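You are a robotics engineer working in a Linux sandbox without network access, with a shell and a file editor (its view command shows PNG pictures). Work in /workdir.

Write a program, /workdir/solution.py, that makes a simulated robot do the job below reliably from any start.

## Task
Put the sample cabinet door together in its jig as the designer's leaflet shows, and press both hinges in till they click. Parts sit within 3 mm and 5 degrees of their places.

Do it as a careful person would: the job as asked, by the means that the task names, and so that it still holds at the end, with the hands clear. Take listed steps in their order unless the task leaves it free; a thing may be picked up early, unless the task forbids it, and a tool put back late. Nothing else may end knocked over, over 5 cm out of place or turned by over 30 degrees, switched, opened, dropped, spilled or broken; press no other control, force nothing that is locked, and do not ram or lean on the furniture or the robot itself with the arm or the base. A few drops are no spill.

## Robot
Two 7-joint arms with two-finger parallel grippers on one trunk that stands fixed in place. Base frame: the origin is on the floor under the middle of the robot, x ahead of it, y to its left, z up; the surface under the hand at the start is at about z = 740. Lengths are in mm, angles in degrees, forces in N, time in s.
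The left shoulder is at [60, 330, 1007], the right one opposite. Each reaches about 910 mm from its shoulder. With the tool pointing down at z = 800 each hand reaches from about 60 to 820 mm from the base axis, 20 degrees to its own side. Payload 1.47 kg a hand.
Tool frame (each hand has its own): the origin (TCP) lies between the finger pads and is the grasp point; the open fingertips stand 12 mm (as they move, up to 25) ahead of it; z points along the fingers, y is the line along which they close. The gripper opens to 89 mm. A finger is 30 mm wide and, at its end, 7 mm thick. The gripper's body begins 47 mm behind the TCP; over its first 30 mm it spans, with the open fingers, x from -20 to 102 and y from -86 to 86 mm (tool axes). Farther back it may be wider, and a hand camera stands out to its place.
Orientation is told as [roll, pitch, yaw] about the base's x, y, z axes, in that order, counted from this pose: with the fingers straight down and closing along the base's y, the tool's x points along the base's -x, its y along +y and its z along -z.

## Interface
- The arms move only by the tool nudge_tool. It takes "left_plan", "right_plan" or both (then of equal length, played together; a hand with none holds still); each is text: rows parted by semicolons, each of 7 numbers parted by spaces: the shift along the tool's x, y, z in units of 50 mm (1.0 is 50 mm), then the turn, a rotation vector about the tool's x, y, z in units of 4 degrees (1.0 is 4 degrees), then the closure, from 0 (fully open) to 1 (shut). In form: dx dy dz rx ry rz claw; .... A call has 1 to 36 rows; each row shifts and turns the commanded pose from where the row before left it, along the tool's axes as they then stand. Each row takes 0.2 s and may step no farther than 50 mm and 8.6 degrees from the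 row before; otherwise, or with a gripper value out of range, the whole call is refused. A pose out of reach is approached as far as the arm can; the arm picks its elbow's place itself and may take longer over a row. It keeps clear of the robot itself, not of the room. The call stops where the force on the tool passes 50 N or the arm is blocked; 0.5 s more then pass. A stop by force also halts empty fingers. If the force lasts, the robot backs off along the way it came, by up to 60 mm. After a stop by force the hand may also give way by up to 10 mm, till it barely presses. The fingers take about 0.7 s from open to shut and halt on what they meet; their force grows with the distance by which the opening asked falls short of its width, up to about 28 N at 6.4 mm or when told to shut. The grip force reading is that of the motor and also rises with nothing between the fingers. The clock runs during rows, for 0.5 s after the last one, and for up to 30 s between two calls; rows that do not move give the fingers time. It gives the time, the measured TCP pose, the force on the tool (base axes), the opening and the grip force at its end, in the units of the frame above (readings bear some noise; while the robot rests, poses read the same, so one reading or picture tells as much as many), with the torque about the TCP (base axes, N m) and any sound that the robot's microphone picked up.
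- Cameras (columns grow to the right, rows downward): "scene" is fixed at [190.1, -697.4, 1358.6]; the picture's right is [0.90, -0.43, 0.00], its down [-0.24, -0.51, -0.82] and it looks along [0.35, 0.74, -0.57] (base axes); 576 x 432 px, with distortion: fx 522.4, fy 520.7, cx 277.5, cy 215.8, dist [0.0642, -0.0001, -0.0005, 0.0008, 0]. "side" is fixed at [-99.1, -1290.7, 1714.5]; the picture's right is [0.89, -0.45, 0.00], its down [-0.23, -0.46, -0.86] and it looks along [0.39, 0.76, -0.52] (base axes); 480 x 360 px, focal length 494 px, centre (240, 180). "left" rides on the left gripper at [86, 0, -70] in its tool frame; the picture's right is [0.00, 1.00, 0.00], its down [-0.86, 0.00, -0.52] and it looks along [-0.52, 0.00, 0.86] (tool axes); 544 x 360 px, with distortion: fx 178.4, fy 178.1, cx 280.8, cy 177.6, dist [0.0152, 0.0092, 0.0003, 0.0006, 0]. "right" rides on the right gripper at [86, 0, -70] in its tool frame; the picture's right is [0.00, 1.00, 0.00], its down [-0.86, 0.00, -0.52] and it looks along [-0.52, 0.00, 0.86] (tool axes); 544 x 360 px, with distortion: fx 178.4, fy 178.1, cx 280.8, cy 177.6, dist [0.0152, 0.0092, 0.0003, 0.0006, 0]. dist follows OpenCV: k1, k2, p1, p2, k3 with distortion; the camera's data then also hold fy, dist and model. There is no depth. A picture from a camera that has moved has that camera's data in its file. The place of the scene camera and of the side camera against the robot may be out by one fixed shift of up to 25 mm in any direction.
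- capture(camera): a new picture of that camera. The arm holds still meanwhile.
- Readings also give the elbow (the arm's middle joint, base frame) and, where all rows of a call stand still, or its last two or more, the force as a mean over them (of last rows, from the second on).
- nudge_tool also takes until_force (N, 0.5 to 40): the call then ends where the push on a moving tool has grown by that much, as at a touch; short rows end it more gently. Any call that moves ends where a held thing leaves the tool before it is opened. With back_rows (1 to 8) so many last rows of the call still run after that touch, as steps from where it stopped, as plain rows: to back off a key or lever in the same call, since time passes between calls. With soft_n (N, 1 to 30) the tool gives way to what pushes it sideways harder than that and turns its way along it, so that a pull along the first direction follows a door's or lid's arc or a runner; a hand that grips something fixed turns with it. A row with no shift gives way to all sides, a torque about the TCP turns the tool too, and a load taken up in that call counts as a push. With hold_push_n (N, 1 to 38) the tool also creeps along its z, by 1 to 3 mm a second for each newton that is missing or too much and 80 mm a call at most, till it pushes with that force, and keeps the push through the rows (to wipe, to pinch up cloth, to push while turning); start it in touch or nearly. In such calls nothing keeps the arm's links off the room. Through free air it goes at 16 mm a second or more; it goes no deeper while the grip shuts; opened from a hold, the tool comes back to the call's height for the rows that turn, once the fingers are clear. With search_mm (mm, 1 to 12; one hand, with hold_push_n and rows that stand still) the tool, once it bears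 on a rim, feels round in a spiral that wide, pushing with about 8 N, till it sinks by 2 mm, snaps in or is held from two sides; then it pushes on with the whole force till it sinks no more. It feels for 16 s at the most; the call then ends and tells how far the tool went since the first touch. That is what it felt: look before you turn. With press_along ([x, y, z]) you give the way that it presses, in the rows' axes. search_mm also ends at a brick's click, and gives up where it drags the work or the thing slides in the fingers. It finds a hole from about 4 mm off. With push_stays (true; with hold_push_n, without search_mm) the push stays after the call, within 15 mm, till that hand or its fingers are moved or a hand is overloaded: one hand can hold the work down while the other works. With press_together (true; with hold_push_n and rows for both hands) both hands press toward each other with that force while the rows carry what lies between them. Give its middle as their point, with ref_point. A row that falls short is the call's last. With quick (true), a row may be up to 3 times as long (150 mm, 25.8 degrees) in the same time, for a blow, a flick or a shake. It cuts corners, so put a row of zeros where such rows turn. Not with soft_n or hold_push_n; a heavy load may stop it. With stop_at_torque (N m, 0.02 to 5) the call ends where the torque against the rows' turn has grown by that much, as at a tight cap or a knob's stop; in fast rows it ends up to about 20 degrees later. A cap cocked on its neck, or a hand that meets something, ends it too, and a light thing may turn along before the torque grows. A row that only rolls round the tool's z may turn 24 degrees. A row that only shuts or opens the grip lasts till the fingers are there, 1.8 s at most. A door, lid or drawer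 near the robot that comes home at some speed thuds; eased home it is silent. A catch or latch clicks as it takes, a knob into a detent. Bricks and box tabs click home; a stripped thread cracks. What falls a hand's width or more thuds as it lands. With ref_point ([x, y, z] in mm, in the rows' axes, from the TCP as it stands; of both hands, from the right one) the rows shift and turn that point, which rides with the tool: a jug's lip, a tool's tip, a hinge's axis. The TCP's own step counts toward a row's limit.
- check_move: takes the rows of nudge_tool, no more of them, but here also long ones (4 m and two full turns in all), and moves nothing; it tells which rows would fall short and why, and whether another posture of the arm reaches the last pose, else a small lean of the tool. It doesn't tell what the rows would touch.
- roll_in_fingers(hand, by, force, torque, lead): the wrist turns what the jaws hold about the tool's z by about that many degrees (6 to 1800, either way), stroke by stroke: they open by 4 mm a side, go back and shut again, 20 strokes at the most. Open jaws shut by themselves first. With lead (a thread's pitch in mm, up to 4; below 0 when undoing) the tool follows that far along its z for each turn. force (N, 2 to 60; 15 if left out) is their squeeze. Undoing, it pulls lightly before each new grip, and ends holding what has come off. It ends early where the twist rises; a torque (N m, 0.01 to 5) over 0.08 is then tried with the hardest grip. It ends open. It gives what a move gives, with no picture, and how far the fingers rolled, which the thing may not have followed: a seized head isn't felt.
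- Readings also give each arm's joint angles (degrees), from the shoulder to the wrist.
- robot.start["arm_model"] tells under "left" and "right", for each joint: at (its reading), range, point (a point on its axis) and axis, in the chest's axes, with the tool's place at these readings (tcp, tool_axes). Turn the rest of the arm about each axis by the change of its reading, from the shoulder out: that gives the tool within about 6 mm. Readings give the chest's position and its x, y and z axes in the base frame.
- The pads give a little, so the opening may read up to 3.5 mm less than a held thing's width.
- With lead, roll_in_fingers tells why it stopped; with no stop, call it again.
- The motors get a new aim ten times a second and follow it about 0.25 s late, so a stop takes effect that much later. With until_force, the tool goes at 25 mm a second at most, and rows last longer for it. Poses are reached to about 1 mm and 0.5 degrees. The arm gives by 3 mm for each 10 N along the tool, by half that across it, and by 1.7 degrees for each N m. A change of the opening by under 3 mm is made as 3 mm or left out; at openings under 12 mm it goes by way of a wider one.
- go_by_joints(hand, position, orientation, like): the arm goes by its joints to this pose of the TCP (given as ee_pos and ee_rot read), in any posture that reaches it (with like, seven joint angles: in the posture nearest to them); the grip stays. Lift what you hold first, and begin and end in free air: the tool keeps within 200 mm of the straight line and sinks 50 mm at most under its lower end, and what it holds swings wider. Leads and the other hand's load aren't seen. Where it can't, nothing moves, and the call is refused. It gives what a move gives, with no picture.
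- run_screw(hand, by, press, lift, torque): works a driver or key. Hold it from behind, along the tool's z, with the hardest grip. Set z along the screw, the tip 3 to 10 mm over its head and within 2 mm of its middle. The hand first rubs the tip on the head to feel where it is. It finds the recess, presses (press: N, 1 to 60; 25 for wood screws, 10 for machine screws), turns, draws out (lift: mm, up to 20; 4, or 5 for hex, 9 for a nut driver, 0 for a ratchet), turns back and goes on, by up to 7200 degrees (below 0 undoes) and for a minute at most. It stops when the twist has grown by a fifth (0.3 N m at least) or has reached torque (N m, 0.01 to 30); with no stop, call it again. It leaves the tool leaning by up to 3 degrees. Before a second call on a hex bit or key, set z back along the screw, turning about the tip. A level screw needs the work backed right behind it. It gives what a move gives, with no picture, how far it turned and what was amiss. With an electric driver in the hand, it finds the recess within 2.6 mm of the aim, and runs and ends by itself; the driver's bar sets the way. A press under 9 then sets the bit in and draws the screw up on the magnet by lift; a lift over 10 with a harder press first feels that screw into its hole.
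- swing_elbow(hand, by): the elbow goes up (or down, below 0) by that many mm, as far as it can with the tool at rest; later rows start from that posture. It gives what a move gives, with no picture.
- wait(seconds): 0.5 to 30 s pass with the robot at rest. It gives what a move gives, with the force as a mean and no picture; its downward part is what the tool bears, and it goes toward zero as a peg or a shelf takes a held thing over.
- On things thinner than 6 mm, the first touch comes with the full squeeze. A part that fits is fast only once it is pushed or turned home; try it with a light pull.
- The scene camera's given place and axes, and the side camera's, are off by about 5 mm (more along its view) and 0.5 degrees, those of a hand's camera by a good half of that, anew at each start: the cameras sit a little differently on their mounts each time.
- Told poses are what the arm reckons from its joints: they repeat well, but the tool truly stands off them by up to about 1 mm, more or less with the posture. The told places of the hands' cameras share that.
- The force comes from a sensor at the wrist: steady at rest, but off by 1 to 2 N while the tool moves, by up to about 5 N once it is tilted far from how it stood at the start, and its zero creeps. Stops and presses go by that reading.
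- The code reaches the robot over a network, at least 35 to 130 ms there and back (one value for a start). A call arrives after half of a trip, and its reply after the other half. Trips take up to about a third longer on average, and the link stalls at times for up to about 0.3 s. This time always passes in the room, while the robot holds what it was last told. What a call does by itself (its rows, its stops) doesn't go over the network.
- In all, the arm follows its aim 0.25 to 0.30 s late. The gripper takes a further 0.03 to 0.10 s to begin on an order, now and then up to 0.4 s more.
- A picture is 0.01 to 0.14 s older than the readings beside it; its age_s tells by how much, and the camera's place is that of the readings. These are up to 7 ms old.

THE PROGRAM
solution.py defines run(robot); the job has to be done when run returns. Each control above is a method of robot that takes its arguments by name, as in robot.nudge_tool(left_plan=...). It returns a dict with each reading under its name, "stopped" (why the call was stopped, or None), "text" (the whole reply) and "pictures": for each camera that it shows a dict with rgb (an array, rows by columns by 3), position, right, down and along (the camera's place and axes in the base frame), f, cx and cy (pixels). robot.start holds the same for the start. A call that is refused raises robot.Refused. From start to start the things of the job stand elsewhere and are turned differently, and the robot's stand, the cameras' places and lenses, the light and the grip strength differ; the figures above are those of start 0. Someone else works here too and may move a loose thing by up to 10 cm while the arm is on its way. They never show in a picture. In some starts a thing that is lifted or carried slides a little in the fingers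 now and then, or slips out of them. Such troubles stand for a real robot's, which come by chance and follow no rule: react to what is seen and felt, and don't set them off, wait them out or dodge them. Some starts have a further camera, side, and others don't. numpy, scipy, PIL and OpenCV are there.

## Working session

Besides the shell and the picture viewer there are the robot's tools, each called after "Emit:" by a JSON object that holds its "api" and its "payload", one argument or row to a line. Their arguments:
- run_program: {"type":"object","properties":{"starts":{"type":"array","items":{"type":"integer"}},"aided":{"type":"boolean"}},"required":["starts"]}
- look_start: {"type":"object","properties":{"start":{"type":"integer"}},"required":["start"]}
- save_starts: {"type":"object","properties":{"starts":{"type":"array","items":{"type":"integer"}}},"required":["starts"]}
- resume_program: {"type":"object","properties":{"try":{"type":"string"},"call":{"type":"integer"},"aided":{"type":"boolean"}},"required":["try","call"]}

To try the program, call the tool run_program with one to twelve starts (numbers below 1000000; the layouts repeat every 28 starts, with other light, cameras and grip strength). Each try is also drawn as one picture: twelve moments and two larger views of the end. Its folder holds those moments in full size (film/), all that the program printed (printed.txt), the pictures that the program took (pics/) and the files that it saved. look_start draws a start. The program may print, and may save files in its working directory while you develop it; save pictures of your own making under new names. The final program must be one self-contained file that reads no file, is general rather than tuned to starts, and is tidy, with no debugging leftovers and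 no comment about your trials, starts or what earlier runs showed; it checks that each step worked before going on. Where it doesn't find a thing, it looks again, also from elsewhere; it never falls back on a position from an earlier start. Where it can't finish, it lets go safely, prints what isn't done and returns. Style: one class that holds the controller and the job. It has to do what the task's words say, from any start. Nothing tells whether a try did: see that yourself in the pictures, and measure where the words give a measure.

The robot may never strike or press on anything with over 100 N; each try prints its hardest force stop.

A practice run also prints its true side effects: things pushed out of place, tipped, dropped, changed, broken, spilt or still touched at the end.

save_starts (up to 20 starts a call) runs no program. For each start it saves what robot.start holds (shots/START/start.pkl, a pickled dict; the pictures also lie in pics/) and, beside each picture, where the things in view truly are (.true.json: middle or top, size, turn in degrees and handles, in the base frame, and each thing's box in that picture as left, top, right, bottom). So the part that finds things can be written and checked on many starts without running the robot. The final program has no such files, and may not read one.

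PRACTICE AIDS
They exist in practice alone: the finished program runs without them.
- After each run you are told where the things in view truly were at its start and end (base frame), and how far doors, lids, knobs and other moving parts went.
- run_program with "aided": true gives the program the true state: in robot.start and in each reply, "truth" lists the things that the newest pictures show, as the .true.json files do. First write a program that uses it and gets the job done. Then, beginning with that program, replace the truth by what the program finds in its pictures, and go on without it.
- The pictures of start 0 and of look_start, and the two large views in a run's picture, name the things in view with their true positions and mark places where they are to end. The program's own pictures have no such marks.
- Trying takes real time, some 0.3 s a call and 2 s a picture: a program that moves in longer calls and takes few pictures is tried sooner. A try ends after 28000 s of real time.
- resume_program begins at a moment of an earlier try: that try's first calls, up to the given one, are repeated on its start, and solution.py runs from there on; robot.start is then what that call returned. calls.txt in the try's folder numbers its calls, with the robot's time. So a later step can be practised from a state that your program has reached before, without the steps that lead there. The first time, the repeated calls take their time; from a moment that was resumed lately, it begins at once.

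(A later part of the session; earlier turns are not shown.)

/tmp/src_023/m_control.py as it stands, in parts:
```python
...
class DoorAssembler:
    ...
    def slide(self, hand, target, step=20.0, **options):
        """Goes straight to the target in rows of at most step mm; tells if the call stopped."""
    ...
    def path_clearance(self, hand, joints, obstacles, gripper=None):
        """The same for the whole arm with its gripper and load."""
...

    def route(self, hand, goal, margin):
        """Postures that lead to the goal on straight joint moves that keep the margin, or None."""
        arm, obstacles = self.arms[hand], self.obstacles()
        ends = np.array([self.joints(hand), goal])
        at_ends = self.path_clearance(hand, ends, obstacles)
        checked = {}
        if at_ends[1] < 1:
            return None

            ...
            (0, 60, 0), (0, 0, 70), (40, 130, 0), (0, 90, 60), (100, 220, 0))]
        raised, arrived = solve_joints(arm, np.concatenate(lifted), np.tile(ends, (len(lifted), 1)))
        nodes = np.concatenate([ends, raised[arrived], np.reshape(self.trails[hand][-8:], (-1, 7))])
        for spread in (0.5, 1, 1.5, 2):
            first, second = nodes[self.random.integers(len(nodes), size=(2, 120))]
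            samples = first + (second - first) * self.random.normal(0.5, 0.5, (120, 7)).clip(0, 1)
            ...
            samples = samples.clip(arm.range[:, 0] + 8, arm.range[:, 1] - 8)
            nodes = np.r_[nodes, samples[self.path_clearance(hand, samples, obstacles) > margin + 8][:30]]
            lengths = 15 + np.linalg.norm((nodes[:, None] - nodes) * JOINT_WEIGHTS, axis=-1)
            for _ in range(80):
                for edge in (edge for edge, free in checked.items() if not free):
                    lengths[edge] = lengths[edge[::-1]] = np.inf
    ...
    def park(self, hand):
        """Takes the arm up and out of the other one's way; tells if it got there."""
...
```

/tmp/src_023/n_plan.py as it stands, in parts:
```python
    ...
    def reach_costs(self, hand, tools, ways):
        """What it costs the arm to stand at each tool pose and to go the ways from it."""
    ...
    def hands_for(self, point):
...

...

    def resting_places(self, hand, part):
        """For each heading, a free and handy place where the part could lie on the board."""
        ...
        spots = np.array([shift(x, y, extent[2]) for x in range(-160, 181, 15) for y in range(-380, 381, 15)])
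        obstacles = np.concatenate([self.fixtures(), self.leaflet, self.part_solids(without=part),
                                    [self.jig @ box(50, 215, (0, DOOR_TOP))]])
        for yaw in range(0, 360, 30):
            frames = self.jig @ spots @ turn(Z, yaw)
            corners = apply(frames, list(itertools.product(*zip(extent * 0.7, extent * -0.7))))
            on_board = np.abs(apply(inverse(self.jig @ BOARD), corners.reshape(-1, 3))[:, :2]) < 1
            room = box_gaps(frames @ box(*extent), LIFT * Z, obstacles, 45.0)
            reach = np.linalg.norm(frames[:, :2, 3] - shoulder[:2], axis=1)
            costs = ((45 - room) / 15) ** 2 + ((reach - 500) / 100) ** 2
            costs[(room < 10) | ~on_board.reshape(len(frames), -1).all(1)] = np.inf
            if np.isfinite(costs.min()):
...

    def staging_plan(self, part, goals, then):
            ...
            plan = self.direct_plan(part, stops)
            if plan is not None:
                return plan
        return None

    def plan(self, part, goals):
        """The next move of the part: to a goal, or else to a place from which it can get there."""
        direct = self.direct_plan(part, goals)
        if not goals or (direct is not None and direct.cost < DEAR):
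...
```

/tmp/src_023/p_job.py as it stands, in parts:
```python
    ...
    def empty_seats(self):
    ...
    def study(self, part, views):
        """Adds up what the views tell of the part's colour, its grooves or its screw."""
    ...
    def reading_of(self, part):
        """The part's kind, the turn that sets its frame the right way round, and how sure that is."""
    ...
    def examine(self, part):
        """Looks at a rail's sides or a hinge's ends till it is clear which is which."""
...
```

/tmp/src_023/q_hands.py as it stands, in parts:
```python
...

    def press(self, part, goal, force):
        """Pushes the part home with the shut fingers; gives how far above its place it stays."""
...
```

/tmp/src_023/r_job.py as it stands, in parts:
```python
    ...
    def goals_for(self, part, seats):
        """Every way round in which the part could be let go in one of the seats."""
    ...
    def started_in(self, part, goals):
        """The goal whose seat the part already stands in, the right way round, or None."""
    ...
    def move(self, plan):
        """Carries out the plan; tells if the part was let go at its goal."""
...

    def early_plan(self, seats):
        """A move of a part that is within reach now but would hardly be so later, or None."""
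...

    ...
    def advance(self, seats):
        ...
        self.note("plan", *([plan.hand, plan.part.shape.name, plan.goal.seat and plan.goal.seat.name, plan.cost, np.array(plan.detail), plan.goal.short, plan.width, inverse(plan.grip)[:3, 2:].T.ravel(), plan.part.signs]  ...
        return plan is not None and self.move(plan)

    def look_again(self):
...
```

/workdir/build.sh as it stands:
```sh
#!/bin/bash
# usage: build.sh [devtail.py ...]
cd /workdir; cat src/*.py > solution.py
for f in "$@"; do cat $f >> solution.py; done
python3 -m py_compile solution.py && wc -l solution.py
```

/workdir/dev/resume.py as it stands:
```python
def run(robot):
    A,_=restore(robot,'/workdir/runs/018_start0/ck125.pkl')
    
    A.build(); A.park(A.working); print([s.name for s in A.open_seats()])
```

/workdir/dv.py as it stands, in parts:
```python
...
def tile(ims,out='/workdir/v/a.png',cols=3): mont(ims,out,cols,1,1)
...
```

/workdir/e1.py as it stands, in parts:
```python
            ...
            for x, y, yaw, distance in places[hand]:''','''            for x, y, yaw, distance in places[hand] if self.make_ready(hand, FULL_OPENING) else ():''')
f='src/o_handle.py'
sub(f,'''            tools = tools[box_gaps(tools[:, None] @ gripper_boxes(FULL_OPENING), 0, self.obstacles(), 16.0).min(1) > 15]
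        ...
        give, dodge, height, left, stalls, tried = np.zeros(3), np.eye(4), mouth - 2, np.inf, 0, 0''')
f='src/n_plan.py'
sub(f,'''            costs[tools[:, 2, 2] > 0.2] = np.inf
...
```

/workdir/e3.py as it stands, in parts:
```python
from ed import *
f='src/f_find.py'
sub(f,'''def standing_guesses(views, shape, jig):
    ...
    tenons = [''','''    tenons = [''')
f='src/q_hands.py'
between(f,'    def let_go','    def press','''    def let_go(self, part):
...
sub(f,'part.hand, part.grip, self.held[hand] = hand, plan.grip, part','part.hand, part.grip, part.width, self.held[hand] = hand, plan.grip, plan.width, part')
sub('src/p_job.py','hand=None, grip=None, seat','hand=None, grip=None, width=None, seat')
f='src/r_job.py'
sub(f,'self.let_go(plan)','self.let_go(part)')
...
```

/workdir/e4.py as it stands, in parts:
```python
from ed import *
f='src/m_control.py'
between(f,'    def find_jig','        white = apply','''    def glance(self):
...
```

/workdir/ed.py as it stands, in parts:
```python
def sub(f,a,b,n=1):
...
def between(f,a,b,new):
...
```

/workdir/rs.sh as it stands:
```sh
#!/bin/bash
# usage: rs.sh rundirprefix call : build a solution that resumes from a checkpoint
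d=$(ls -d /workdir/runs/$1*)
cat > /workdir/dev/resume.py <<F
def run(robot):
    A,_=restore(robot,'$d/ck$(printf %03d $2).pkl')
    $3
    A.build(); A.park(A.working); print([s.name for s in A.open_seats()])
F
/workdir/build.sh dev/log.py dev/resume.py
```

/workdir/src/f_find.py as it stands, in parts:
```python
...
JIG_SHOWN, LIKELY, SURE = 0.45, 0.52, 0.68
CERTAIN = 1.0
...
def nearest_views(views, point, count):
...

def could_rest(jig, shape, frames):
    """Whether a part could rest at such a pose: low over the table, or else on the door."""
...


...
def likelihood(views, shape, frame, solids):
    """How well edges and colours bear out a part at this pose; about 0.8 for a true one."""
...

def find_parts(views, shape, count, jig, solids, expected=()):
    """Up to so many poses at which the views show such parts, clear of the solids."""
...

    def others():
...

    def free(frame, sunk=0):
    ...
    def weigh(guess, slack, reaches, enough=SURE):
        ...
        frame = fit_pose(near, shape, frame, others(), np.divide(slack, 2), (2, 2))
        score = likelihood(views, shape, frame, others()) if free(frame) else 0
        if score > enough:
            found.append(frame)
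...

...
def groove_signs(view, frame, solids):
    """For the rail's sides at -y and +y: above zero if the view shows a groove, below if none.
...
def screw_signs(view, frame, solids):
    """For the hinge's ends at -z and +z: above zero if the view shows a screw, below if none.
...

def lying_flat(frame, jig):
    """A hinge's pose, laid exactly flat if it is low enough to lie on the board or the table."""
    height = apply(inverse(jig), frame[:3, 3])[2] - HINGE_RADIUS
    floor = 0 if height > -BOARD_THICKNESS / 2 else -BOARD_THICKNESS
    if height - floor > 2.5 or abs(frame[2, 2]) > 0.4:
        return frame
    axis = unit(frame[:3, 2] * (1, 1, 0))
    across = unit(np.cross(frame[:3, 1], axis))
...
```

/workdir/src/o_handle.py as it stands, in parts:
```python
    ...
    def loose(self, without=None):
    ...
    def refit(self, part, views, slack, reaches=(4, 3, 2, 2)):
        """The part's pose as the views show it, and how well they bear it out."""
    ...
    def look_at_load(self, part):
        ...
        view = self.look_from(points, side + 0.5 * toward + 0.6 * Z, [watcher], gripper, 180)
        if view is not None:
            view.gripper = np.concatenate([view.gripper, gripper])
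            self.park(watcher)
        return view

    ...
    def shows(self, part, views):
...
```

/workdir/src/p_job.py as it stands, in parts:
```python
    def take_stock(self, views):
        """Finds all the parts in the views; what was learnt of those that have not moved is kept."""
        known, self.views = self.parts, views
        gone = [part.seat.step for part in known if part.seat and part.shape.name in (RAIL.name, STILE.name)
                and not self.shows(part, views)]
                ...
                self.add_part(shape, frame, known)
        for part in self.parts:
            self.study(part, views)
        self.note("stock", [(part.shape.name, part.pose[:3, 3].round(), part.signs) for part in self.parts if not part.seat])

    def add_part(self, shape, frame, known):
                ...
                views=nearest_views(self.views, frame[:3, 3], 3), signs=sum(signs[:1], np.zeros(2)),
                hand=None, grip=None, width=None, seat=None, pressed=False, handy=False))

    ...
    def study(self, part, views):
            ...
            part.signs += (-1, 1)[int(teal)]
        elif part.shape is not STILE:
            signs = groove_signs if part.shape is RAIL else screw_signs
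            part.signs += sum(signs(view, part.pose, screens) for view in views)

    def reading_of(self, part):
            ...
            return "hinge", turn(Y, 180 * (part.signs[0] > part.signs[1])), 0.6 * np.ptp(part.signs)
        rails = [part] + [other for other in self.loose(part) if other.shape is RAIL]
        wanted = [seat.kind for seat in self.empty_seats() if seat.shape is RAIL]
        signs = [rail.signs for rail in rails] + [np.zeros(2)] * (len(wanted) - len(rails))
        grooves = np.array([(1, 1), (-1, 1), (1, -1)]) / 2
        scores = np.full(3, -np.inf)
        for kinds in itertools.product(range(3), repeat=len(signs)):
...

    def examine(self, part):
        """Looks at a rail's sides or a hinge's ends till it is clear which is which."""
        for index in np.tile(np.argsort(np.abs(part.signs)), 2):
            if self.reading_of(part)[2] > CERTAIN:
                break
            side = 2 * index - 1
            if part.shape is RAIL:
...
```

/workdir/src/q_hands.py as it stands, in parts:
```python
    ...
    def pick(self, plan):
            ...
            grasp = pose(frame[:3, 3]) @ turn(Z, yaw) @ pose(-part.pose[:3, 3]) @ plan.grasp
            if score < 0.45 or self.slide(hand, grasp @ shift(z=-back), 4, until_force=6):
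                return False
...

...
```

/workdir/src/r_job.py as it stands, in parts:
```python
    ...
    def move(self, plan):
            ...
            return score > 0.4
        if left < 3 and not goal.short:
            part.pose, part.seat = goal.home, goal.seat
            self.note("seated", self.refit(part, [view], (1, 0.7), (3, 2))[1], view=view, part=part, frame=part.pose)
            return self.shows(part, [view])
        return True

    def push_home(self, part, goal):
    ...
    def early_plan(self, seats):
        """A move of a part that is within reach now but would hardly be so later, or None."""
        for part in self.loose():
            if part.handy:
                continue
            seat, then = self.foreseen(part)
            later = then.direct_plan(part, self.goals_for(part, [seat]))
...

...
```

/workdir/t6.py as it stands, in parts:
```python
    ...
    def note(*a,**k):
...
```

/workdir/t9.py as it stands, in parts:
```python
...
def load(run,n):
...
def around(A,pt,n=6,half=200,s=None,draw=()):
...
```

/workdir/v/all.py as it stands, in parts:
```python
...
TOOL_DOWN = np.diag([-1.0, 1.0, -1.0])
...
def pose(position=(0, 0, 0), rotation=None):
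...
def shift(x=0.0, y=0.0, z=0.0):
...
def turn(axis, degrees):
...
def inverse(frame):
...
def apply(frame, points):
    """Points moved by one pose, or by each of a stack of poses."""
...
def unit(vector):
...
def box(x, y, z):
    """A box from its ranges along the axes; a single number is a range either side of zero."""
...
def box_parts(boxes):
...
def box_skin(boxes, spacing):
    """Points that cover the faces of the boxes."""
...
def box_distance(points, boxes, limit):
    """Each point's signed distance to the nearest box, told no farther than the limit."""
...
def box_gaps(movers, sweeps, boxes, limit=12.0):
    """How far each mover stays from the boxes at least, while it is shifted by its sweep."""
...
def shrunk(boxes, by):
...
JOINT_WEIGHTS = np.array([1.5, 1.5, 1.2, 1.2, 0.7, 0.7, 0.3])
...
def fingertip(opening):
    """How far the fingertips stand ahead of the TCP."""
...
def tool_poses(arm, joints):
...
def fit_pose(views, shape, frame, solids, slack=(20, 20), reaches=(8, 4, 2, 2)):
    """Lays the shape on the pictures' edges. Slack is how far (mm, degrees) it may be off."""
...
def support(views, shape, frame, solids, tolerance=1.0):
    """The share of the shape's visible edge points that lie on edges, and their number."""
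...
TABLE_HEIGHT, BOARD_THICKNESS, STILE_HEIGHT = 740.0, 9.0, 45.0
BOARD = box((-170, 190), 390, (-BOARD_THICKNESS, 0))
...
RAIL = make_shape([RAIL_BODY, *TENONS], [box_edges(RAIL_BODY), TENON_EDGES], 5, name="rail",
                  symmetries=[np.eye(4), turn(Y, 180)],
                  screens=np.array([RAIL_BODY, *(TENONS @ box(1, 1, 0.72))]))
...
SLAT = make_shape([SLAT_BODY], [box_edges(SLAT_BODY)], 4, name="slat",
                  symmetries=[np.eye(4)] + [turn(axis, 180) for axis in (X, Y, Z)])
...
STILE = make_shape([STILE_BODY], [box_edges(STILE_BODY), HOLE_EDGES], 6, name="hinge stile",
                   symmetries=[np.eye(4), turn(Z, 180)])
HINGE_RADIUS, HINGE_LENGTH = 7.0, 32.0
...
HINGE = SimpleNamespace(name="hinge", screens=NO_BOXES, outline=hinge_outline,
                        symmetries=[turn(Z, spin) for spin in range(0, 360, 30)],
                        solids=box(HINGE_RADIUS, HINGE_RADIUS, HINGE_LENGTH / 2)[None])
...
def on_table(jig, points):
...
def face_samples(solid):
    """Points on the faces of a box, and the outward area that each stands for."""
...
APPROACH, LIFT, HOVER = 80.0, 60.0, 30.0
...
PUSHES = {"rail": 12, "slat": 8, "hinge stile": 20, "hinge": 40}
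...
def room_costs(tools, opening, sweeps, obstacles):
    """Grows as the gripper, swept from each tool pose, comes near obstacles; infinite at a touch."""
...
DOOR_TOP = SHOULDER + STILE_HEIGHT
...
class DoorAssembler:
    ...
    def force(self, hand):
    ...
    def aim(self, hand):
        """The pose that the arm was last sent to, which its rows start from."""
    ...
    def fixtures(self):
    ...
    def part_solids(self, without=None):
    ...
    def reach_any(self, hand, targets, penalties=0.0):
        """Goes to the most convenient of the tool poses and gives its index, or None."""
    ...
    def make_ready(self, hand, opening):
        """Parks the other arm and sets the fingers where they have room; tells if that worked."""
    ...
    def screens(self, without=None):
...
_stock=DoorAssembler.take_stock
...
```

View /workdir/v/a.png

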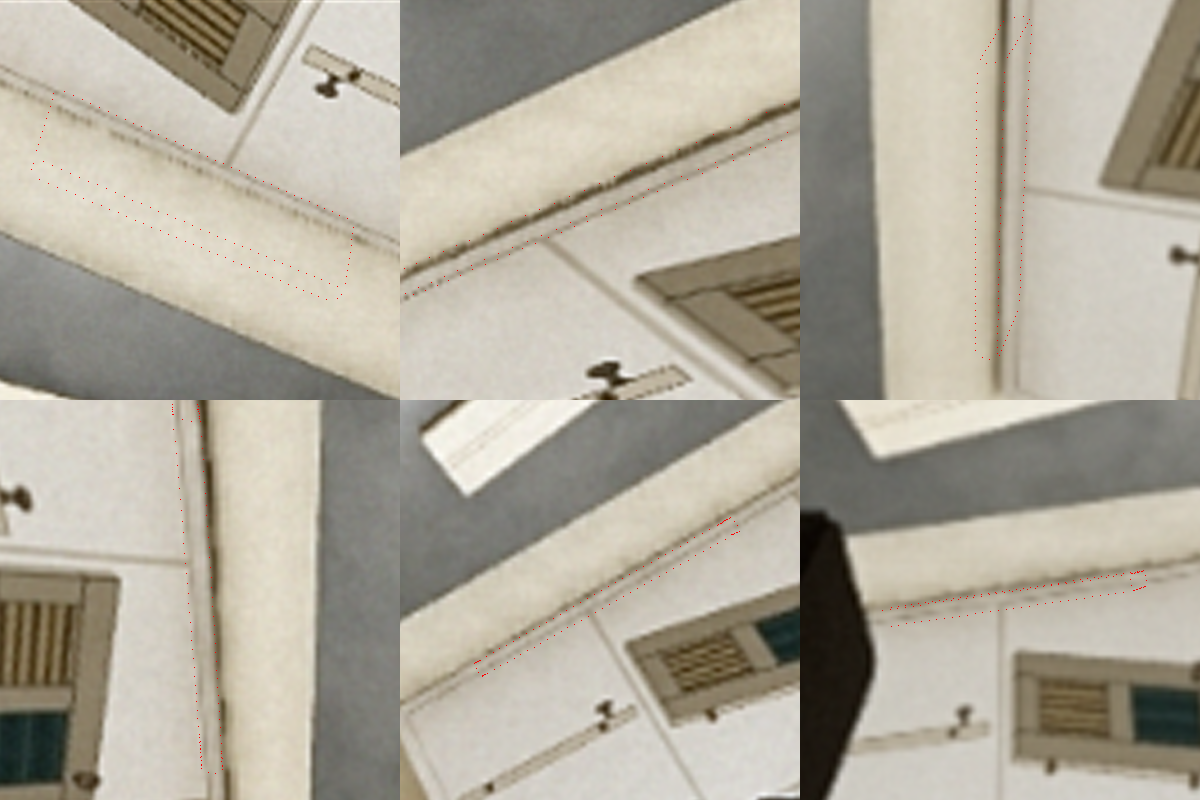

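```bash
cd /workdir && cat ed.py && cat > /tmp/e.py <<'E'
exec(open('/workdir/ed.py').read())
sub('src/f_find.py','''def find_parts(views, shape, count, jig, solids, expected=()):''','''def polished(views, shape, frame, solids):
    """The likeliest of the fits near this one, which may have caught on a groove or a shadow."""
    half = box_parts(shape.solids[0])[2]
    long, near = half == half.max(), nearest_views(views, frame[:3, 3], 6)
    steps = [turn(long, roll) for roll in (-28, -14, 14, 28)] + [
        pose(aside * axis) for axis in np.eye(3)[~long] for aside in (-5, 5)]
    score = likelihood(views, shape, frame, solids)
    while shape in (RAIL, SLAT) and LIKELY - 0.05 < score < 0.8:
        fits = [fit_pose(near, shape, frame @ step, solids, (6, 8), (4, 3, 2, 2)) for step in steps]
        scores = [likelihood(views, shape, fit, solids) for fit in fits]
        if max(scores) < score + 0.03:
            break
        frame, score = fits[np.argmax(scores)], max(scores)
    return frame, score


def find_parts(views, shape, count, jig, solids, expected=()):''')
sub('src/f_find.py','''        score = likelihood(views, shape, frame, others()) if free(frame) else 0
        if score > enough:''','''        frame, score = polished(views, shape, frame, others()) if free(frame) else (frame, 0)
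        if not free(frame):
            return False
        if score > enough:''')
E
python3 /tmp/e.py; sed -i 's/    while shape in (RAIL, SLAT) and LIKELY/    while shape.name in (RAIL.name, SLAT.name) and LIKELY/' src/f_find.py
cat > t7.py <<'E'
exec(open('t9.py').read().split("if __name__")[0])
ims=[]
for run,n in (('023_start36',343),('023_start36',234),('023_start36',180),('023_start36',131),('023_start38',29),('023_start33',None),('023_start39',None),('023_start35',None),('023_start34',None),('023_start37',None)):
  for n in [n] if n else sorted(int(f[-7:-4]) for f in glob.glob(f'runs/{run}/st???.pkl'))[:4]:
    A,T=load(run,n)
    A.parts=[p for p in A.parts if p.seat]
    _stock(A,A.views)
    for p in A.parts:
        if p.shape is RAIL and not p.seat:
            scr=A.screens(p)
            t=min([t for t in T if 'rail' in t['name']],key=lambda t:np.linalg.norm(t['centre']-p.pose[:3,3]))
            print(run[-2:],n,t['name'],t['centre']-p.pose[:3,3],'zrow',p.pose[2,:3],'lik %.2f'%likelihood(A.views,RAIL,p.pose,scr),p.signs,
              ' '.join('%.2f:%.1f/%.1f'%(support([v],RAIL,p.pose,scr)[0],*g) for v in A.views for g in [groove_signs(v,p.pose,scr)] if g.any()))
E
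python3 t7.py
```

```text
def sub(f,a,b,n=1):
    s=open(f).read(); assert a in s,(f,a); open(f,'w').write(s.replace(a,b,n))
def between(f,a,b,new):
    s=open(f).read(); i=s.index(a); j=s.index(b,i) if b else len(s); open(f,'w').write(s[:i]+new+s[j:])
36 343 end rail [ 1.26 -0.46 -1.26] zrow [-0.65 -0.76 -0.  ] lik 0.75 [6.42 0.  ] 0.78:1.9/0.0 0.66:0.6/0.0 0.75:1.6/0.0 0.71:0.7/0.0 0.76:1.6/0.0
36 234 end rail [ 0.25 -0.32 -0.  ] zrow [-1. -0. -0.] lik 0.84 [ 0.74 -0.03] 0.86:0.7/-0.0
36 234 middle rail [ 0.66 -1.    0.56] zrow [-0.99  0.17  0.02] lik 0.81 [0.   2.94] 0.78:0.0/1.5 0.88:0.0/1.1 0.71:0.0/0.4
36 234 end rail [ 1.46 -0.64 -1.2 ] zrow [ 0.64 -0.76  0.  ] lik 0.74 [6.4 0. ] 0.75:1.9/0.0 0.68:0.6/0.0 0.73:1.6/0.0 0.70:0.6/0.0 0.79:1.6/0.0
36 180 end rail [ 0.21 -0.28 -0.73] zrow [-1. -0.  0.] lik 0.82 [0.79 0.37] 0.85:0.8/0.4
36 180 middle rail [ 1.09 -0.32  0.29] zrow [-1.   -0.02  0.  ] lik 0.78 [0. 0.] 
36 180 end rail [ 1.04 -0.74 -1.89] zrow [ 0.65 -0.76 -0.  ] lik 0.71 [6.53 0.  ] 0.73:1.9/0.0 0.51:0.6/0.0 0.76:1.7/0.0 0.70:0.7/0.0 0.76:1.7/0.0
36 131 middle rail [ 1.1  -0.66 -0.05] zrow [-1.   -0.02  0.  ] lik 0.80 [0. 0.] 
36 131 end rail [ 0.1  -0.63  0.51] zrow [-0.87 -0.36  0.35] lik 0.84 [ 8.6 -0.7] 0.82:0.9/0.0 0.96:0.0/-0.7 0.89:1.9/0.0 0.92:1.3/0.0 0.68:2.0/0.0 0.92:1.8/0.0 0.82:0.7/0.0
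36 131 end rail [ 1.32 -0.7  -0.59] zrow [ 0.62 -0.78  0.  ] lik 0.82 [6.87 0.  ] 0.87:2.0/0.0 0.80:0.7/0.0 0.82:1.7/0.0 0.87:0.7/0.0 0.84:1.8/0.0
38 29 end rail [ 1.02  0.79 -0.14] zrow [-1.   -0.   -0.01] lik 0.80 [ 0.  -0.8] 0.77:0.0/-0.2 0.73:0.0/-0.7 0.81:0.0/0.2
38 29 middle rail [ 0.95 -0.06 -0.59] zrow [-0.98 -0.18  0.12] lik 0.84 [0. 0.] 
38 29 end rail [0.89 0.58 0.13] zrow [-0.86 -0.   -0.51] lik 0.89 [-2.64  2.84] 0.85:0.0/0.3 0.90:0.0/1.9 0.88:-0.5/0.6 0.91:-1.7/0.0 0.96:-0.5/0.0
33 30 middle rail [ 0.78  0.4  -2.01] zrow [-1.   -0.01  0.  ] lik 0.77 [0.   2.74] 0.80:0.0/0.5 0.83:0.0/1.0 0.70:0.0/0.3 0.77:0.0/0.9
33 30 end rail [-0.01  0.08 -0.39] zrow [-1.  0. -0.] lik 0.90 [0.24 0.37] 0.87:0.2/0.4
33 30 end rail [-0.37  0.27 -1.37] zrow [-0.99 -0.16  0.05] lik 0.86 [-0.35  0.  ] 0.88:-0.4/0.0
33 81 middle rail [ 0.9   0.43 -2.3 ] zrow [-1.    0.01  0.01] lik 0.80 [2.94 0.  ] 0.67:1.1/0.0 0.81:0.4/0.0 0.68:1.0/0.0 0.80:0.5/0.0
33 81 end rail [ 0.71 -0.5  -2.4 ] zrow [ 0.  1. -0.] lik 0.85 [ 0.   10.88] 0.88:0.0/1.1 0.72:0.0/1.4 0.87:0.0/0.3 0.93:0.0/2.0 0.87:0.0/2.0 0.89:0.0/1.1 0.90:0.0/1.7 0.78:0.0/0.5 0.92:0.0/0.8
33 81 end rail [-0.31  0.02 -1.37] zrow [-0.99 -0.15  0.05] lik 0.85 [-0.32  0.  ] 0.89:-0.3/0.0
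33 197 end rail [ 0.85 -0.12 -1.39] zrow [-0.98 -0.17  0.02] lik 0.86 [-0.58  0.  ] 0.91:-0.6/0.0
33 379 middle rail [-0.05  0.95 -0.97] zrow [-0.01  0.07  1.  ] lik 0.84 [ 4.   13.02] 0.78:0.0/2.6 0.89:0.0/4.0 0.83:4.0/0.0 0.93:0.0/4.0 0.92:0.0/1.8 0.66:0.0/0.6
33 379 end rail [ 0.51 -0.21 -1.  ] zrow [ 0. -0.  1.] lik 0.67 [-9.4  12.52] 0.80:0.0/2.0 0.41:0.0/0.2 0.63:0.0/4.0 0.71:-1.2/0.0 0.81:-0.8/0.0 0.77:0.0/0.9 0.58:-2.9/0.0
39 31 middle rail [ 0.54  0.18 -0.14] zrow [-1.   -0.01  0.  ] lik 0.76 [0.   0.78] 0.76:0.0/0.3 0.74:0.0/0.5
39 31 end rail [-0.02  0.43 -0.12] zrow [-1.   -0.02  0.  ] lik 0.81 [-0.4  -0.03] 0.88:-0.4/-0.0
39 31 end rail [ 0.31 -0.37 -0.15] zrow [-0.98  0.16  0.09] lik 0.86 [0.   1.38] 0.89:0.0/0.4 0.89:0.0/1.0
39 78 end rail [ 0.69  0.4  -0.54] zrow [-1.    0.01 -0.01] lik 0.79 [-0.54 -1.29] 0.85:-0.5/-0.9 0.76:0.0/-0.4
39 78 middle rail [ 0.72  0.55 -0.66] zrow [-1.    0.01  0.  ] lik 0.79 [1.11 0.  ] 0.77:0.3/0.0 0.79:0.3/0.0 0.74:0.5/0.0
39 78 end rail [ 0.48 -0.39 -0.23] zrow [-0.98  0.16  0.1 ] lik 0.87 [0.   1.44] 0.90:0.0/0.4 0.88:0.0/1.0
39 182 middle rail [0.51 0.31 0.32] zrow [-1.    0.01 -0.  ] lik 0.80 [1.03 0.  ] 0.93:0.3/0.0 0.77:0.3/0.0 0.68:0.5/0.0
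39 182 end rail [ 0.61 -0.38 -0.62] zrow [-0.98  0.15  0.1 ] lik 0.80 [0.   1.06] 0.88:0.0/0.4 0.38:0.0/0.7
39 261 end rail [ 0.8   0.32 -0.21] zrow [-0.97  0.07 -0.23] lik 0.83 [0.   3.37] 0.90:0.0/0.2 0.88:0.0/0.5 0.82:0.0/1.8 0.65:0.0/0.9
35 31 end rail [0.72 0.39 0.21] zrow [-1.   -0.03  0.  ] lik 0.78 [0.   0.28] 0.80:0.0/0.3
35 31 end rail [ 0.02  0.57 -0.24] zrow [-1.    0.01 -0.01] lik 0.78 [0.14 0.  ] 0.85:0.1/0.0
35 31 middle rail [ 0.24 -0.58 -0.72] zrow [-0.94 -0.    0.35] lik 0.79 [2.3  2.36] 0.87:1.5/0.0 0.80:0.8/0.0 0.92:0.0/0.9 0.66:0.0/1.4
35 131 end rail [ 0.77  0.32 -0.15] zrow [-1.    0.02 -0.  ] lik 0.80 [0.32 0.  ] 0.85:0.3/0.0
35 131 middle rail [ 0.72  0.09 -0.34] zrow [-0.72 -0.7  -0.  ] lik 0.90 [5.99 0.  ] 0.91:1.1/0.0 0.80:1.3/0.0 0.88:0.1/0.0 0.89:0.6/0.0 0.92:1.5/0.0 0.92:1.4/0.0
35 232 middle rail [ 0.69  0.27 -0.48] zrow [-0.71 -0.7  -0.  ] lik 0.90 [6.24 0.  ] 0.93:1.1/0.0 0.96:1.3/0.0 0.84:0.2/0.0 0.89:0.6/0.0 0.91:1.5/0.0 0.86:1.5/0.0
35 284 middle rail [ 0.63  0.29 -0.16] zrow [-0.72 -0.7  -0.  ] lik 0.89 [6.21 0.  ] 0.91:1.1/0.0 0.96:1.3/0.0 0.81:0.2/0.0 0.88:0.6/0.0 0.91:1.5/0.0 0.85:1.4/0.0
34 30 middle rail [ 0.03  0.53 -0.58] zrow [-1.  0. -0.] lik 0.80 [0.95 0.27] 0.76:0.0/0.3 0.76:0.7/0.0 0.91:0.3/0.0
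34 30 end rail [-0.02  0.62 -0.4 ] zrow [-1.    0.01  0.  ] lik 0.86 [-1.36  1.54] 0.89:-1.4/0.9 0.77:0.0/0.6
34 30 end rail [ 0.17  0.06 -0.75] zrow [-0.  1.  0.] lik 0.80 [0.   6.99] 0.86:0.0/3.0 0.77:0.0/2.0 0.89:0.0/0.4 0.79:0.0/1.3 0.80:0.0/0.3
37 29 middle rail [-0.39  0.13 -1.26] zrow [-1.    0.02 -0.  ] lik 0.85 [0.92 0.27] 0.84:0.1/0.3 0.87:0.3/0.0 0.89:0.5/0.0
37 29 end rail [-0.26  0.25 -1.67] zrow [-1.    0.01 -0.  ] lik 0.87 [-1.38  0.  ] 0.86:-0.4/0.0 0.82:-0.3/0.0 0.75:-0.7/0.0
37 29 end rail [-0.47  0.01 -1.49] zrow [-1.    0.01  0.  ] lik 0.84 [0.   0.45] 0.79:0.0/0.2 0.87:0.0/0.2
```

```bash
cd /workdir && cat > /tmp/e.py <<'E'
exec(open('/workdir/ed.py').read())
between('src/f_find.py','def lying_flat','    axis = unit(frame[:3, 2] * (1, 1, 0))','''def lying_flat(frame, jig):
    """A hinge's pose, laid exactly flat if it is low enough to lie on the board or the table."""
    height = apply(inverse(jig), frame[:3, 3])[2] - HINGE_RADIUS
    floor = 0 if over_board(jig, frame[:3, 3]) else -BOARD_THICKNESS
    if height > 2.5 or abs(frame[2, 2]) > 0.4:
        return frame
''')
sub('src/f_find.py','''def could_rest(''','''def over_board(jig, points):
    return (np.abs(apply(inverse(jig @ BOARD), points)[..., :2]) < 1).all(-1)


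def could_rest(''')
sub('src/n_plan.py','''            on_board = np.abs(apply(inverse(self.jig @ BOARD), corners.reshape(-1, 3))[:, :2]) < 1
''','')
sub('src/n_plan.py','~on_board.reshape(len(frames), -1).all(1)','~over_board(self.jig, corners).all(1)')
# stock keeping
sub('src/p_job.py','''        known, self.views = self.parts, views
''','''        known, self.views = [part for part in self.parts if not part.refuted], views
''')
sub('src/p_job.py','''        for part in self.parts:
            self.study(part, views)
''','''        for part in self.loose():
            if not part.signs.any():
                self.study(part, views)
''')
sub('src/p_job.py','pressed=False, handy=False))','pressed=False, handy=False, refuted=False))')
sub('src/p_job.py','''        elif part.shape is not STILE:
            signs = groove_signs if part.shape is RAIL else screw_signs
            part.signs += sum(signs(view, part.pose, screens) for view in views)
''','''        elif part.shape is HINGE:
            part.signs += sum(screw_signs(view, part.pose, screens) for view in views)
        elif part.shape is RAIL:
            for view in views:
                trust = np.clip((support([view], RAIL, part.pose, screens)[0] - 0.45) / 0.25, 0, 1)
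                part.signs += trust * groove_signs(view, part.pose, screens)
''')
sub('src/p_job.py','''        rails = [part] + [other for other in self.loose(part) if other.shape is RAIL]
        wanted = [seat.kind for seat in self.empty_seats() if seat.shape is RAIL]
        signs = [rail.signs for rail in rails] + [np.zeros(2)] * (len(wanted) - len(rails))
''','''        wanted = [seat.kind for seat in self.empty_seats() if seat.shape is RAIL]
        signs = [part.signs] + [other.signs.clip(-2, 2) for other in self.loose(part) if other.shape is RAIL]
        signs += [np.zeros(2)] * (len(wanted) - len(signs))
''')
sub('src/p_job.py','''    def examine(self, part):
        """Looks at a rail's sides or a hinge's ends till it is clear which is which."""
        for index in np.tile(np.argsort(np.abs(part.signs)), 2):
            if self.reading_of(part)[2] > CERTAIN:
                break
''','''    def examine(self, part, both=False):
        """Looks at a rail's sides or a hinge's ends till it is clear which is which, or both are seen."""
        for index in np.tile(np.argsort(np.abs(part.signs)), 2):
            if (abs(part.signs[index]) / 2 if both else self.reading_of(part)[2]) > CERTAIN:
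                continue
''')
sub('src/q_hands.py','''            if score < 0.45 or self.slide(hand, grasp @ shift(z=-back), 4, until_force=6):''','''            part.refuted = score < 0.45
            if part.refuted or self.slide(hand, grasp @ shift(z=-back), 4, until_force=6):''')
sub('src/r_job.py','''        if left < 3 and not goal.short:
            part.pose, part.seat = goal.home, goal.seat
            self.note("seated", self.refit(part, [view], (1, 0.7), (3, 2))[1], view=view, part=part, frame=part.pose)
            return self.shows(part, [view])
        return True
''','''        return left > 3 or goal.short > 0 or self.confirm(part, goal, view)

    def confirm(self, part, goal, view):
        """Tells if the part is seen in its seat. A rail whose grooves prove wrong there stays loose."""
        part.pose, part.views = goal.home, [view]
        self.note("seated", self.refit(part, [view], (1, 0.7), (3, 2))[1], view=view, part=part, frame=part.pose)
        if not self.shows(part, [view]):
            return False
        if part.shape is RAIL:
            part.signs = part.signs.clip(-0.5, 0.5)
            self.study(part, [view])
            self.examine(part, both=True)
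            self.note("grooves", part.signs)
        if self.started_in(part, self.goals_for(part, [goal.seat])):
            part.pose, part.seat = goal.home, goal.seat
        return True
''')
sub('src/o_handle.py','''        if view is not None:
            view.gripper = np.concatenate([view.gripper, gripper])
            self.park(watcher)
''','''        if view is not None:
            view.gripper = np.concatenate([view.gripper, gripper])
        self.park(watcher)
''')
sub('src/m_control.py','''            nodes = np.r_[nodes, samples[self.path_clearance(hand, samples, obstacles) > margin + 8][:30]]
            lengths = 15 + np.linalg.norm((nodes[:, None] - nodes) * JOINT_WEIGHTS, axis=-1)
''','''            samples = samples[self.path_clearance(hand, samples, obstacles) > margin + 8]
            nodes = np.r_[nodes, samples[np.argsort(self.carrying_costs(hand, samples), kind="stable")[:30]]]
            tolls = self.carrying_costs(hand, nodes)
            lengths = 15 + tolls[:, None] + tolls + np.linalg.norm((nodes[:, None] - nodes) * JOINT_WEIGHTS, axis=-1)
''')
sub('src/m_control.py','''    def route(self, hand, goal, margin):''','''    def carrying_costs(self, hand, joints):
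        """A load is best carried low and over the board."""
        if not self.held[hand]:
            return np.zeros(len(joints))
        points = tool_poses(self.arms[hand], joints)[:, :3, 3]
        return box_distance(points, (self.jig @ BOARD @ box(0.8, 0.9, (0, 30)))[None], 1000).clip(0) / 3

    def route(self, hand, goal, margin):''')
E
python3 /tmp/e.py; sed -n '/def push_home/,/return True/p' src/r_job.py
cat > t7.py <<'E'
exec(open('t9.py').read().split("if __name__")[0])
ims=[]
A,T=load('023_start35',284)
A.parts=[p for p in A.parts if p.seat]
for p in A.parts: p.refuted=False
_stock(A,A.views)
print([ (p.shape.name,apply(inverse(A.jig),p.pose[:3,3]).round(),p.seat and p.seat.name) for p in A.parts])
p=[p for p in A.loose() if p.shape is RAIL][0]
print(inverse(A.jig)@p.pose)
tile(around(A,p.pose[:3,3],6,200,draw=[(RAIL,p.pose)]))
E
python3 t7.py
```

```text
    def push_home(self, part, goal):
        left = self.press(part, goal, PUSHES[part.shape.name])
        self.note("pressed", left)
        part.pressed = True
        if left is None or abs(left) > 2.5 or (part.shape is HINGE and not self.clicked):
            return False
        part.pose, part.seat = goal.home, goal.seat
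        return True
[('rail', array([  0., 178.,  99.]), 'the left end rail'), ('rail', array([   0., -177.,   99.]), 'the right end rail'), ('hinge stile', array([-120.,   -0.,   23.]), None), ('slat', array([-130.,  310.,   19.]), None), ('slat', array([-76., 310.,  19.]), None), ('slat', array([-22., 310.,  19.]), None), ('slat', array([ 32., 310.,  20.]), None), ('slat', array([ 86., 310.,  21.]), None), ('slat', array([140., 309.,  20.]), None), ('rail', array([ 56., -96.,  25.]), None), ('hinge', array([  81., -365.,    7.]), None), ('hinge', array([ -19., -306.,    7.]), None)]
[[ -0.69   0.72   0.03  55.86]
 [ -0.02   0.03  -1.   -95.91]
 [ -0.72  -0.7   -0.    24.7 ]
 [  0.     0.     0.     1.  ]]
```

View /workdir/v/a.png

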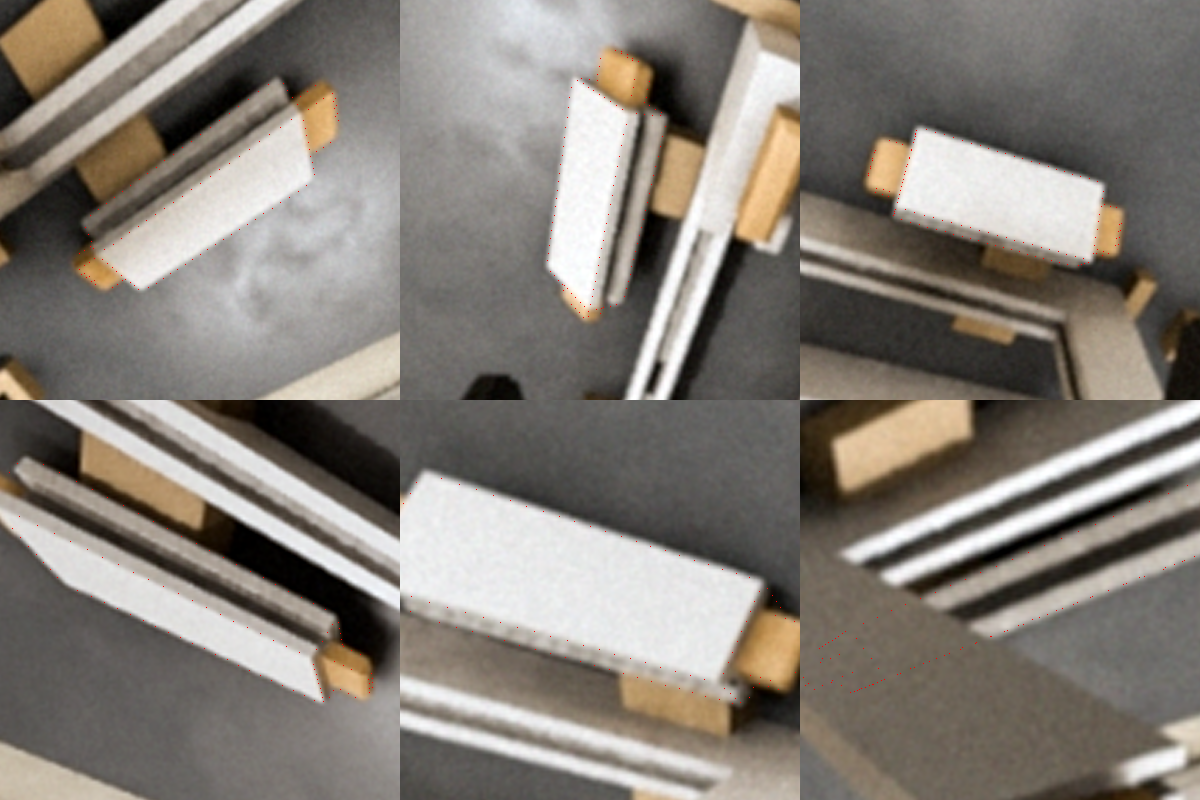

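```bash
cd /workdir && cat > /tmp/e.py <<'E'
exec(open('/workdir/ed.py').read())
between('src/q_hands.py','    def press(self, part, goal, force):',None,'''    def poise(self, part, points, leans, rise, way=0.0):
        """Brings shut fingers to the rise above one of the points, with room to go the way from it.

        A lean is an angle and a heading, counted from outward. Gives the hand and its pose on the
        point, or None twice.
        """
        obstacles, middle = self.obstacles(without=part), np.mean(points, 0)
        choices = list(itertools.product(points, leans, range(0, 360, 30)))
        for hand in self.hands_for(middle):
            outward = unit(np.cross(middle - self.arms[hand].points[0], Z))
            tools = np.array([pose(point) @ turn(apply(turn(Z, heading), outward), lean) @ turn(Z, yaw)
                              for point, (lean, heading), yaw in choices])
            tools = tools @ pose(rotation=TOOL_DOWN) @ shift(z=-fingertip(0))
            costs = (room_costs(tools, 0, rise * Z, obstacles) + room_costs(tools, 0, way, obstacles)
                     + [np.linalg.norm(point - middle) / 10 + lean / 2 for point, (lean, _), _ in choices])
            best = np.argsort(costs)[:min(200, np.isfinite(costs).sum())]
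            if len(best):
                tools = tools[best]
                costs = costs[best] + self.reach_costs(hand, tools, (
                    lambda low: shift(z=rise) @ low, lambda low: pose(way) @ low))[0]
                if np.isfinite(costs).any() and self.make_ready(hand, 0):
                    index = self.reach_any(hand, shift(z=rise) @ tools, costs)
                    if index is not None:
                        return hand, tools[index]
        return None, None

    def press(self, part, goal, force):
        """Pushes the part home with the shut fingers; gives how far above its place it stays."""
        rise = (part.pose - goal.home)[2, 3] + 14
        top = np.r_[part.pose[:2, 3], np.abs((goal.home @ part.shape.solids)[:, 2]).sum(1).max()]
        hand, tool = self.poise(part, [top], [(0, 0), (5, 0), (10, 0)], rise + HOVER)
        if hand is None:
            return np.inf
        self.slide(hand, shift(z=rise - 8) @ tool, 4, until_force=3)
        rest, height, self.clicked = self.force(hand), rise - 8, False
        for _ in range(60):
            push, left = (self.force(hand) - rest)[2], (self.tool(hand) - tool)[2, 3]
            self.note("press", height, left, self.force(hand) - rest)
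            if push > force or left < -4 or self.clicked:
                break
            height -= 3
            if self.slide(hand, shift(z=height) @ tool, 1.5):
                break
        self.slide(hand, shift(z=rise + HOVER) @ tool, 5)
        return left

    def drag(self, part):
        """Draws a part that no grip suits into the open, a fingertip on top of it; tells if it could."""
        samples, areas = face_samples(part.shape.solids[0])
        tops = apply(part.pose, samples[unit(areas) @ part.pose[2, :3] > 0.55])
        leans = [(0, 0)] + list(itertools.product((15, 30), range(0, 360, 60)))
        for way in self.open_ways(part)[:6]:
            hand, tool = self.poise(part, self.random.permutation(tops)[:12], leans, LIFT, way)
            self.note("drag", part.shape.name, way, hand)
            if hand is not None:
                self.slide(hand, shift(z=-4) @ tool, 3, until_force=2.5)
                self.slide(hand, shift(z=-1.2) @ self.tool(hand), 2)
                self.slide(hand, pose(way) @ self.aim(hand), 4, until_force=9)
                self.slide(hand, shift(z=LIFT) @ self.tool(hand), 5)
                return True
        return False
''')
sub('src/n_plan.py','''    def resting_places(self, hand, part):''','''    def cramping(self, part):
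        """What stands on the board beside this part, with the room that hands need by the door."""
        return np.concatenate([self.fixtures(), self.leaflet, self.part_solids(without=part),
                               [self.jig @ box(50, 215, (0, DOOR_TOP))]])

    def open_ways(self, part):
        """Level shifts that the part is free to make, those that lead to most room first."""
        solids, shoulder = part.pose @ part.shape.solids, self.arms[self.hands_for(part.pose[:3, 3])[0]].points[0]
        ways = np.array([apply(turn(Z, heading), length * X) for heading in range(0, 360, 15) for length in (30, 55, 80)])
        movers = np.tile(shift(z=1) @ shrunk(solids, 3), (len(ways), 1, 1, 1))
        ways = ways[(box_gaps(movers, ways[:, None], self.obstacles(without=part), 1.0).min(1) > 0)
                    & on_table(self.jig, part.pose[:3, 3] + 2 * ways)]
        points = box_skin(solids[:1], 25) + ways[:, None]
        room = box_distance(points, self.cramping(part), 40.0).mean(1) if len(ways) else 0
        reach = np.linalg.norm((part.pose[:3, 3] + ways - shoulder)[:, :2], axis=1)
        merit = room - ((reach - 500) / 50) ** 2 + 10 * over_board(self.jig, points).mean(1)
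        return ways[np.argsort(self.random.uniform(0, 4, len(ways)) - merit)]

    def resting_places(self, hand, part):''')
sub('src/n_plan.py','''        obstacles = np.concatenate([self.fixtures(), self.leaflet, self.part_solids(without=part),
                                    [self.jig @ box(50, 215, (0, DOOR_TOP))]])
        for yaw''','''        obstacles = self.cramping(part)
        for yaw''')
between('src/r_job.py','        return left > 3 or goal.short > 0 or self.confirm','    def early_plan','''        if left < 3 and not goal.short:
            part.pose, part.views = goal.home, [view]
            self.note("seated", self.refit(part, [view], (1, 0.7), (3, 2))[1], view=view, part=part, frame=part.pose)
            if not self.shows(part, [view]):
                return False
            self.book(part, goal)
        return True

    def book(self, part, goal):
        """Counts the part as seated, unless it is a rail whose grooves prove wrong there."""
        if part.shape is RAIL:
            part.signs = part.signs.clip(-0.5, 0.5)
            self.study(part, part.views)
            self.examine(part, both=True)
            self.note("grooves", part.signs)
        if self.started_in(part, self.goals_for(part, [goal.seat])):
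            part.pose, part.seat = goal.home, goal.seat

    def push_home(self, part, goal):
        left = self.press(part, goal, PUSHES[part.shape.name])
        self.note("pressed", left)
        part.pressed = True
        if abs(left) > 2.5 or (part.shape is HINGE and not self.clicked):
            return False
        part.pose, part.views = goal.home, []
        self.book(part, goal)
        return True

''')
sub('src/r_job.py','''        return plan is not None and self.move(plan)
''','''        if plan is not None:
            return self.move(plan)
        for part in self.loose():
            if self.goals_for(part, seats) and self.drag(part):
                break
        return False
''')
E
python3 /tmp/e.py; ls runs/023_start35/ck*; W=170 ./tr.sh 023_start35 200 420 | grep -v "^[0-9]* stock " | head -40; cat > t7.py <<'E'
exec(open('t9.py').read().split("if __name__")[0])
A,T=load('023_start35',284)
A.parts=[p for p in A.parts if p.seat]
for p in A.parts: p.refuted=False
_stock(A,A.views)
p=[p for p in A.loose() if p.shape is RAIL][0]
print(A.open_ways(p)[:10])
E
python3 t7.py
```

```text
runs/023_start35/ck031.pkl
runs/023_start35/ck080.pkl
runs/023_start35/ck131.pkl
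runs/023_start35/ck176.pkl
runs/023_start35/ck232.pkl
runs/023_start35/ck253.pkl
runs/023_start35/ck284.pkl
runs/023_start35/ck314.pkl
runs/023_start35/ck354.pkl
runs/023_start35/ck384.pkl
runs/023_start35/ck414.pkl
runs/023_start35/ck444.pkl
runs/023_start35/ck488.pkl
runs/023_start35/ck518.pkl
runs/023_start35/ck548.pkl
runs/023_start35/ck588.pkl
runs/023_start35/ck618.pkl
201 SETBACK
232 jig moved [0.05 -0.07 -0.06 -0. -0. -0. ] [0.83 0.83]
232 == checkpoint 232 stock
232 in seat the middle rail 0.00
232 FALSE slat [786. 61. 752.] 156.04
232 stocked 12 1s
232 == checkpoint 232 ['the middle rail']
232 early slat None None
232 early rail None None
232 early hinge 7.54 7.43
232 plan right hinge None 1.39 [1.22 0. 0.17] 0.00 14.00 [1. -0. 0. -22.06 -0. -0. ] [2. 0.]
238 pick 40.00 0.79 [-0.01 -0.7 0. ] -0.07
240 pick 0 0.93 [0.89 -0.59 0. ] 0.18
246 grip1 0.65 [2.87 0.09 -0.17 -0. -3.53 -0. ] T[-0.2 0.5 -0.1] tilt 88/86
248 grip1 0.60 [-0.11 0.03 0.17 -0. -0.17 0. ] T[0.4 0.1 -0.1] tilt 84/90
250 feel -2.00 1.42 [-2.4 -0.1 5.3] [0. 0.] False
250 left 1.42
253 staged 1.00
253 == checkpoint 253 ['the middle rail']
253 early slat None None
253 early rail None None
253 plan
253 SETBACK
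284 jig moved [-0.17 -0.16 -0.12 -0. 0. 0. ] [0.84 0.84]
284 == checkpoint 284 stock
284 in seat the middle rail 0.00
284 FALSE slat [785. 61. 753.] 214.76
284 stocked 12 1s
284 == checkpoint 284 ['the middle rail']
284 early slat None None
284 early rail None None
284 early hinge 7.54 7.49
284 plan
284 SETBACK
314 jig moved [0.29 0.09 0.18 0. 0. -0. ] [0.84 0.84]
314 == checkpoint 314 stock
314 in seat the middle rail 0.03
314 FALSE slat [785. 61. 753.] 214.78
314 stocked 12 3s
314 == checkpoint 314 ['the middle rail']
[[ 47.63 -27.5    0.  ]
 [ 69.28 -40.     0.  ]
 [ 40.   -69.28   0.  ]
 [ 56.57 -56.57   0.  ]
 [ 55.     0.     0.  ]
 [ 53.13  14.24   0.  ]
 [ 53.13 -14.24   0.  ]
 [ 38.89 -38.89   0.  ]
 [ 77.27 -20.71   0.  ]
 [ 47.63  27.5    0.  ]]
```

```bash
cd /workdir && ./rs.sh 023_start35 284 "[setattr(p,'refuted',not p.seat) for p in A.parts]; A.take_stock(A.views)"
```

```text
2511 solution.py
```

Emit:
{"api": "resume_program", "payload": {
  "try": "023_start35",
  "call": 284,
  "aided": true
}}

```text
start 35: the program ran to its end; ended at 1675 s after 605 calls; force stops 0; side effects: none; picture: runs/024_start35/film.png
truly, at the start (base frame, mm): end rail middle [674.0, -153.0, 760.0], turned 173.0 degrees; middle rail middle [593.0, -128.0, 799.0], turned -89.0 degrees; end rail middle [735.0, -301.0, 760.0], turned 142.0 degrees; beadboard slat middle [435.0, 330.0, 769.0], turned -90.0 degrees; beadboard slat middle [543.0, 330.0, 769.0], turned -90.0 degrees; beadboard slat middle [705.0, 330.0, 769.0], turned -90.0 degrees; beadboard slat middle [489.0, 330.0, 769.0], turned -90.0 degrees; beadboard slat middle [597.0, 330.0, 769.0], turned -90.0 degrees; beadboard slat middle [651.0, 330.0, 769.0], turned -90.0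 degrees; hinge stile middle [445.0, 20.0, 771.0], turned -89.0 degrees; barrel hinge middle [547.0, -286.0, 756.0], turned 148.0 degrees; barrel hinge middle [680.0, -56.0, 756.0], turned 148.0 degrees; knob stile middle [550.0, 20.0, 771.0], turned -90.0 degrees; door kit board middle [575.0, 20.0, 756.0], turned -90.0 degrees
truly, at the end (base frame, mm): end rail middle [566.0, -157.0, 847.0], turned 90.0 degrees; middle rail middle [566.0, 20.0, 847.0], turned -90.0 degrees; end rail middle [566.0, 198.0, 847.0], turned -90.0 degrees; beadboard slat middle [566.0, 108.0, 846.0], turned -90.0 degrees; beadboard slat middle [566.0, 109.0, 886.0], turned -90.0 degrees; beadboard slat middle [566.0, 108.0, 806.0], turned -90.0 degrees; beadboard slat middle [565.0, -68.0, 806.0], turned -90.0 degrees; beadboard slat middle [566.0, -68.0, 846.0], turned -90.0 degrees; beadboard slat middle [565.0, -69.0, 886.0], turned -90.0 degrees; hinge stile middle [566.0, 20.0, 923.0], turned -90.0 degrees; barrel hinge middle [565.0, -110.0, 947.0], turned 168.0 degrees; barrel hinge middle [566.0, 150.0, 947.0], turned 165.0 degrees
truly, parts that move: drink can ring pull turns from 0 (shut) to 100 (open) degrees: -0 at the start, -0 to -0 on the way, -0 at the end
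[]
```

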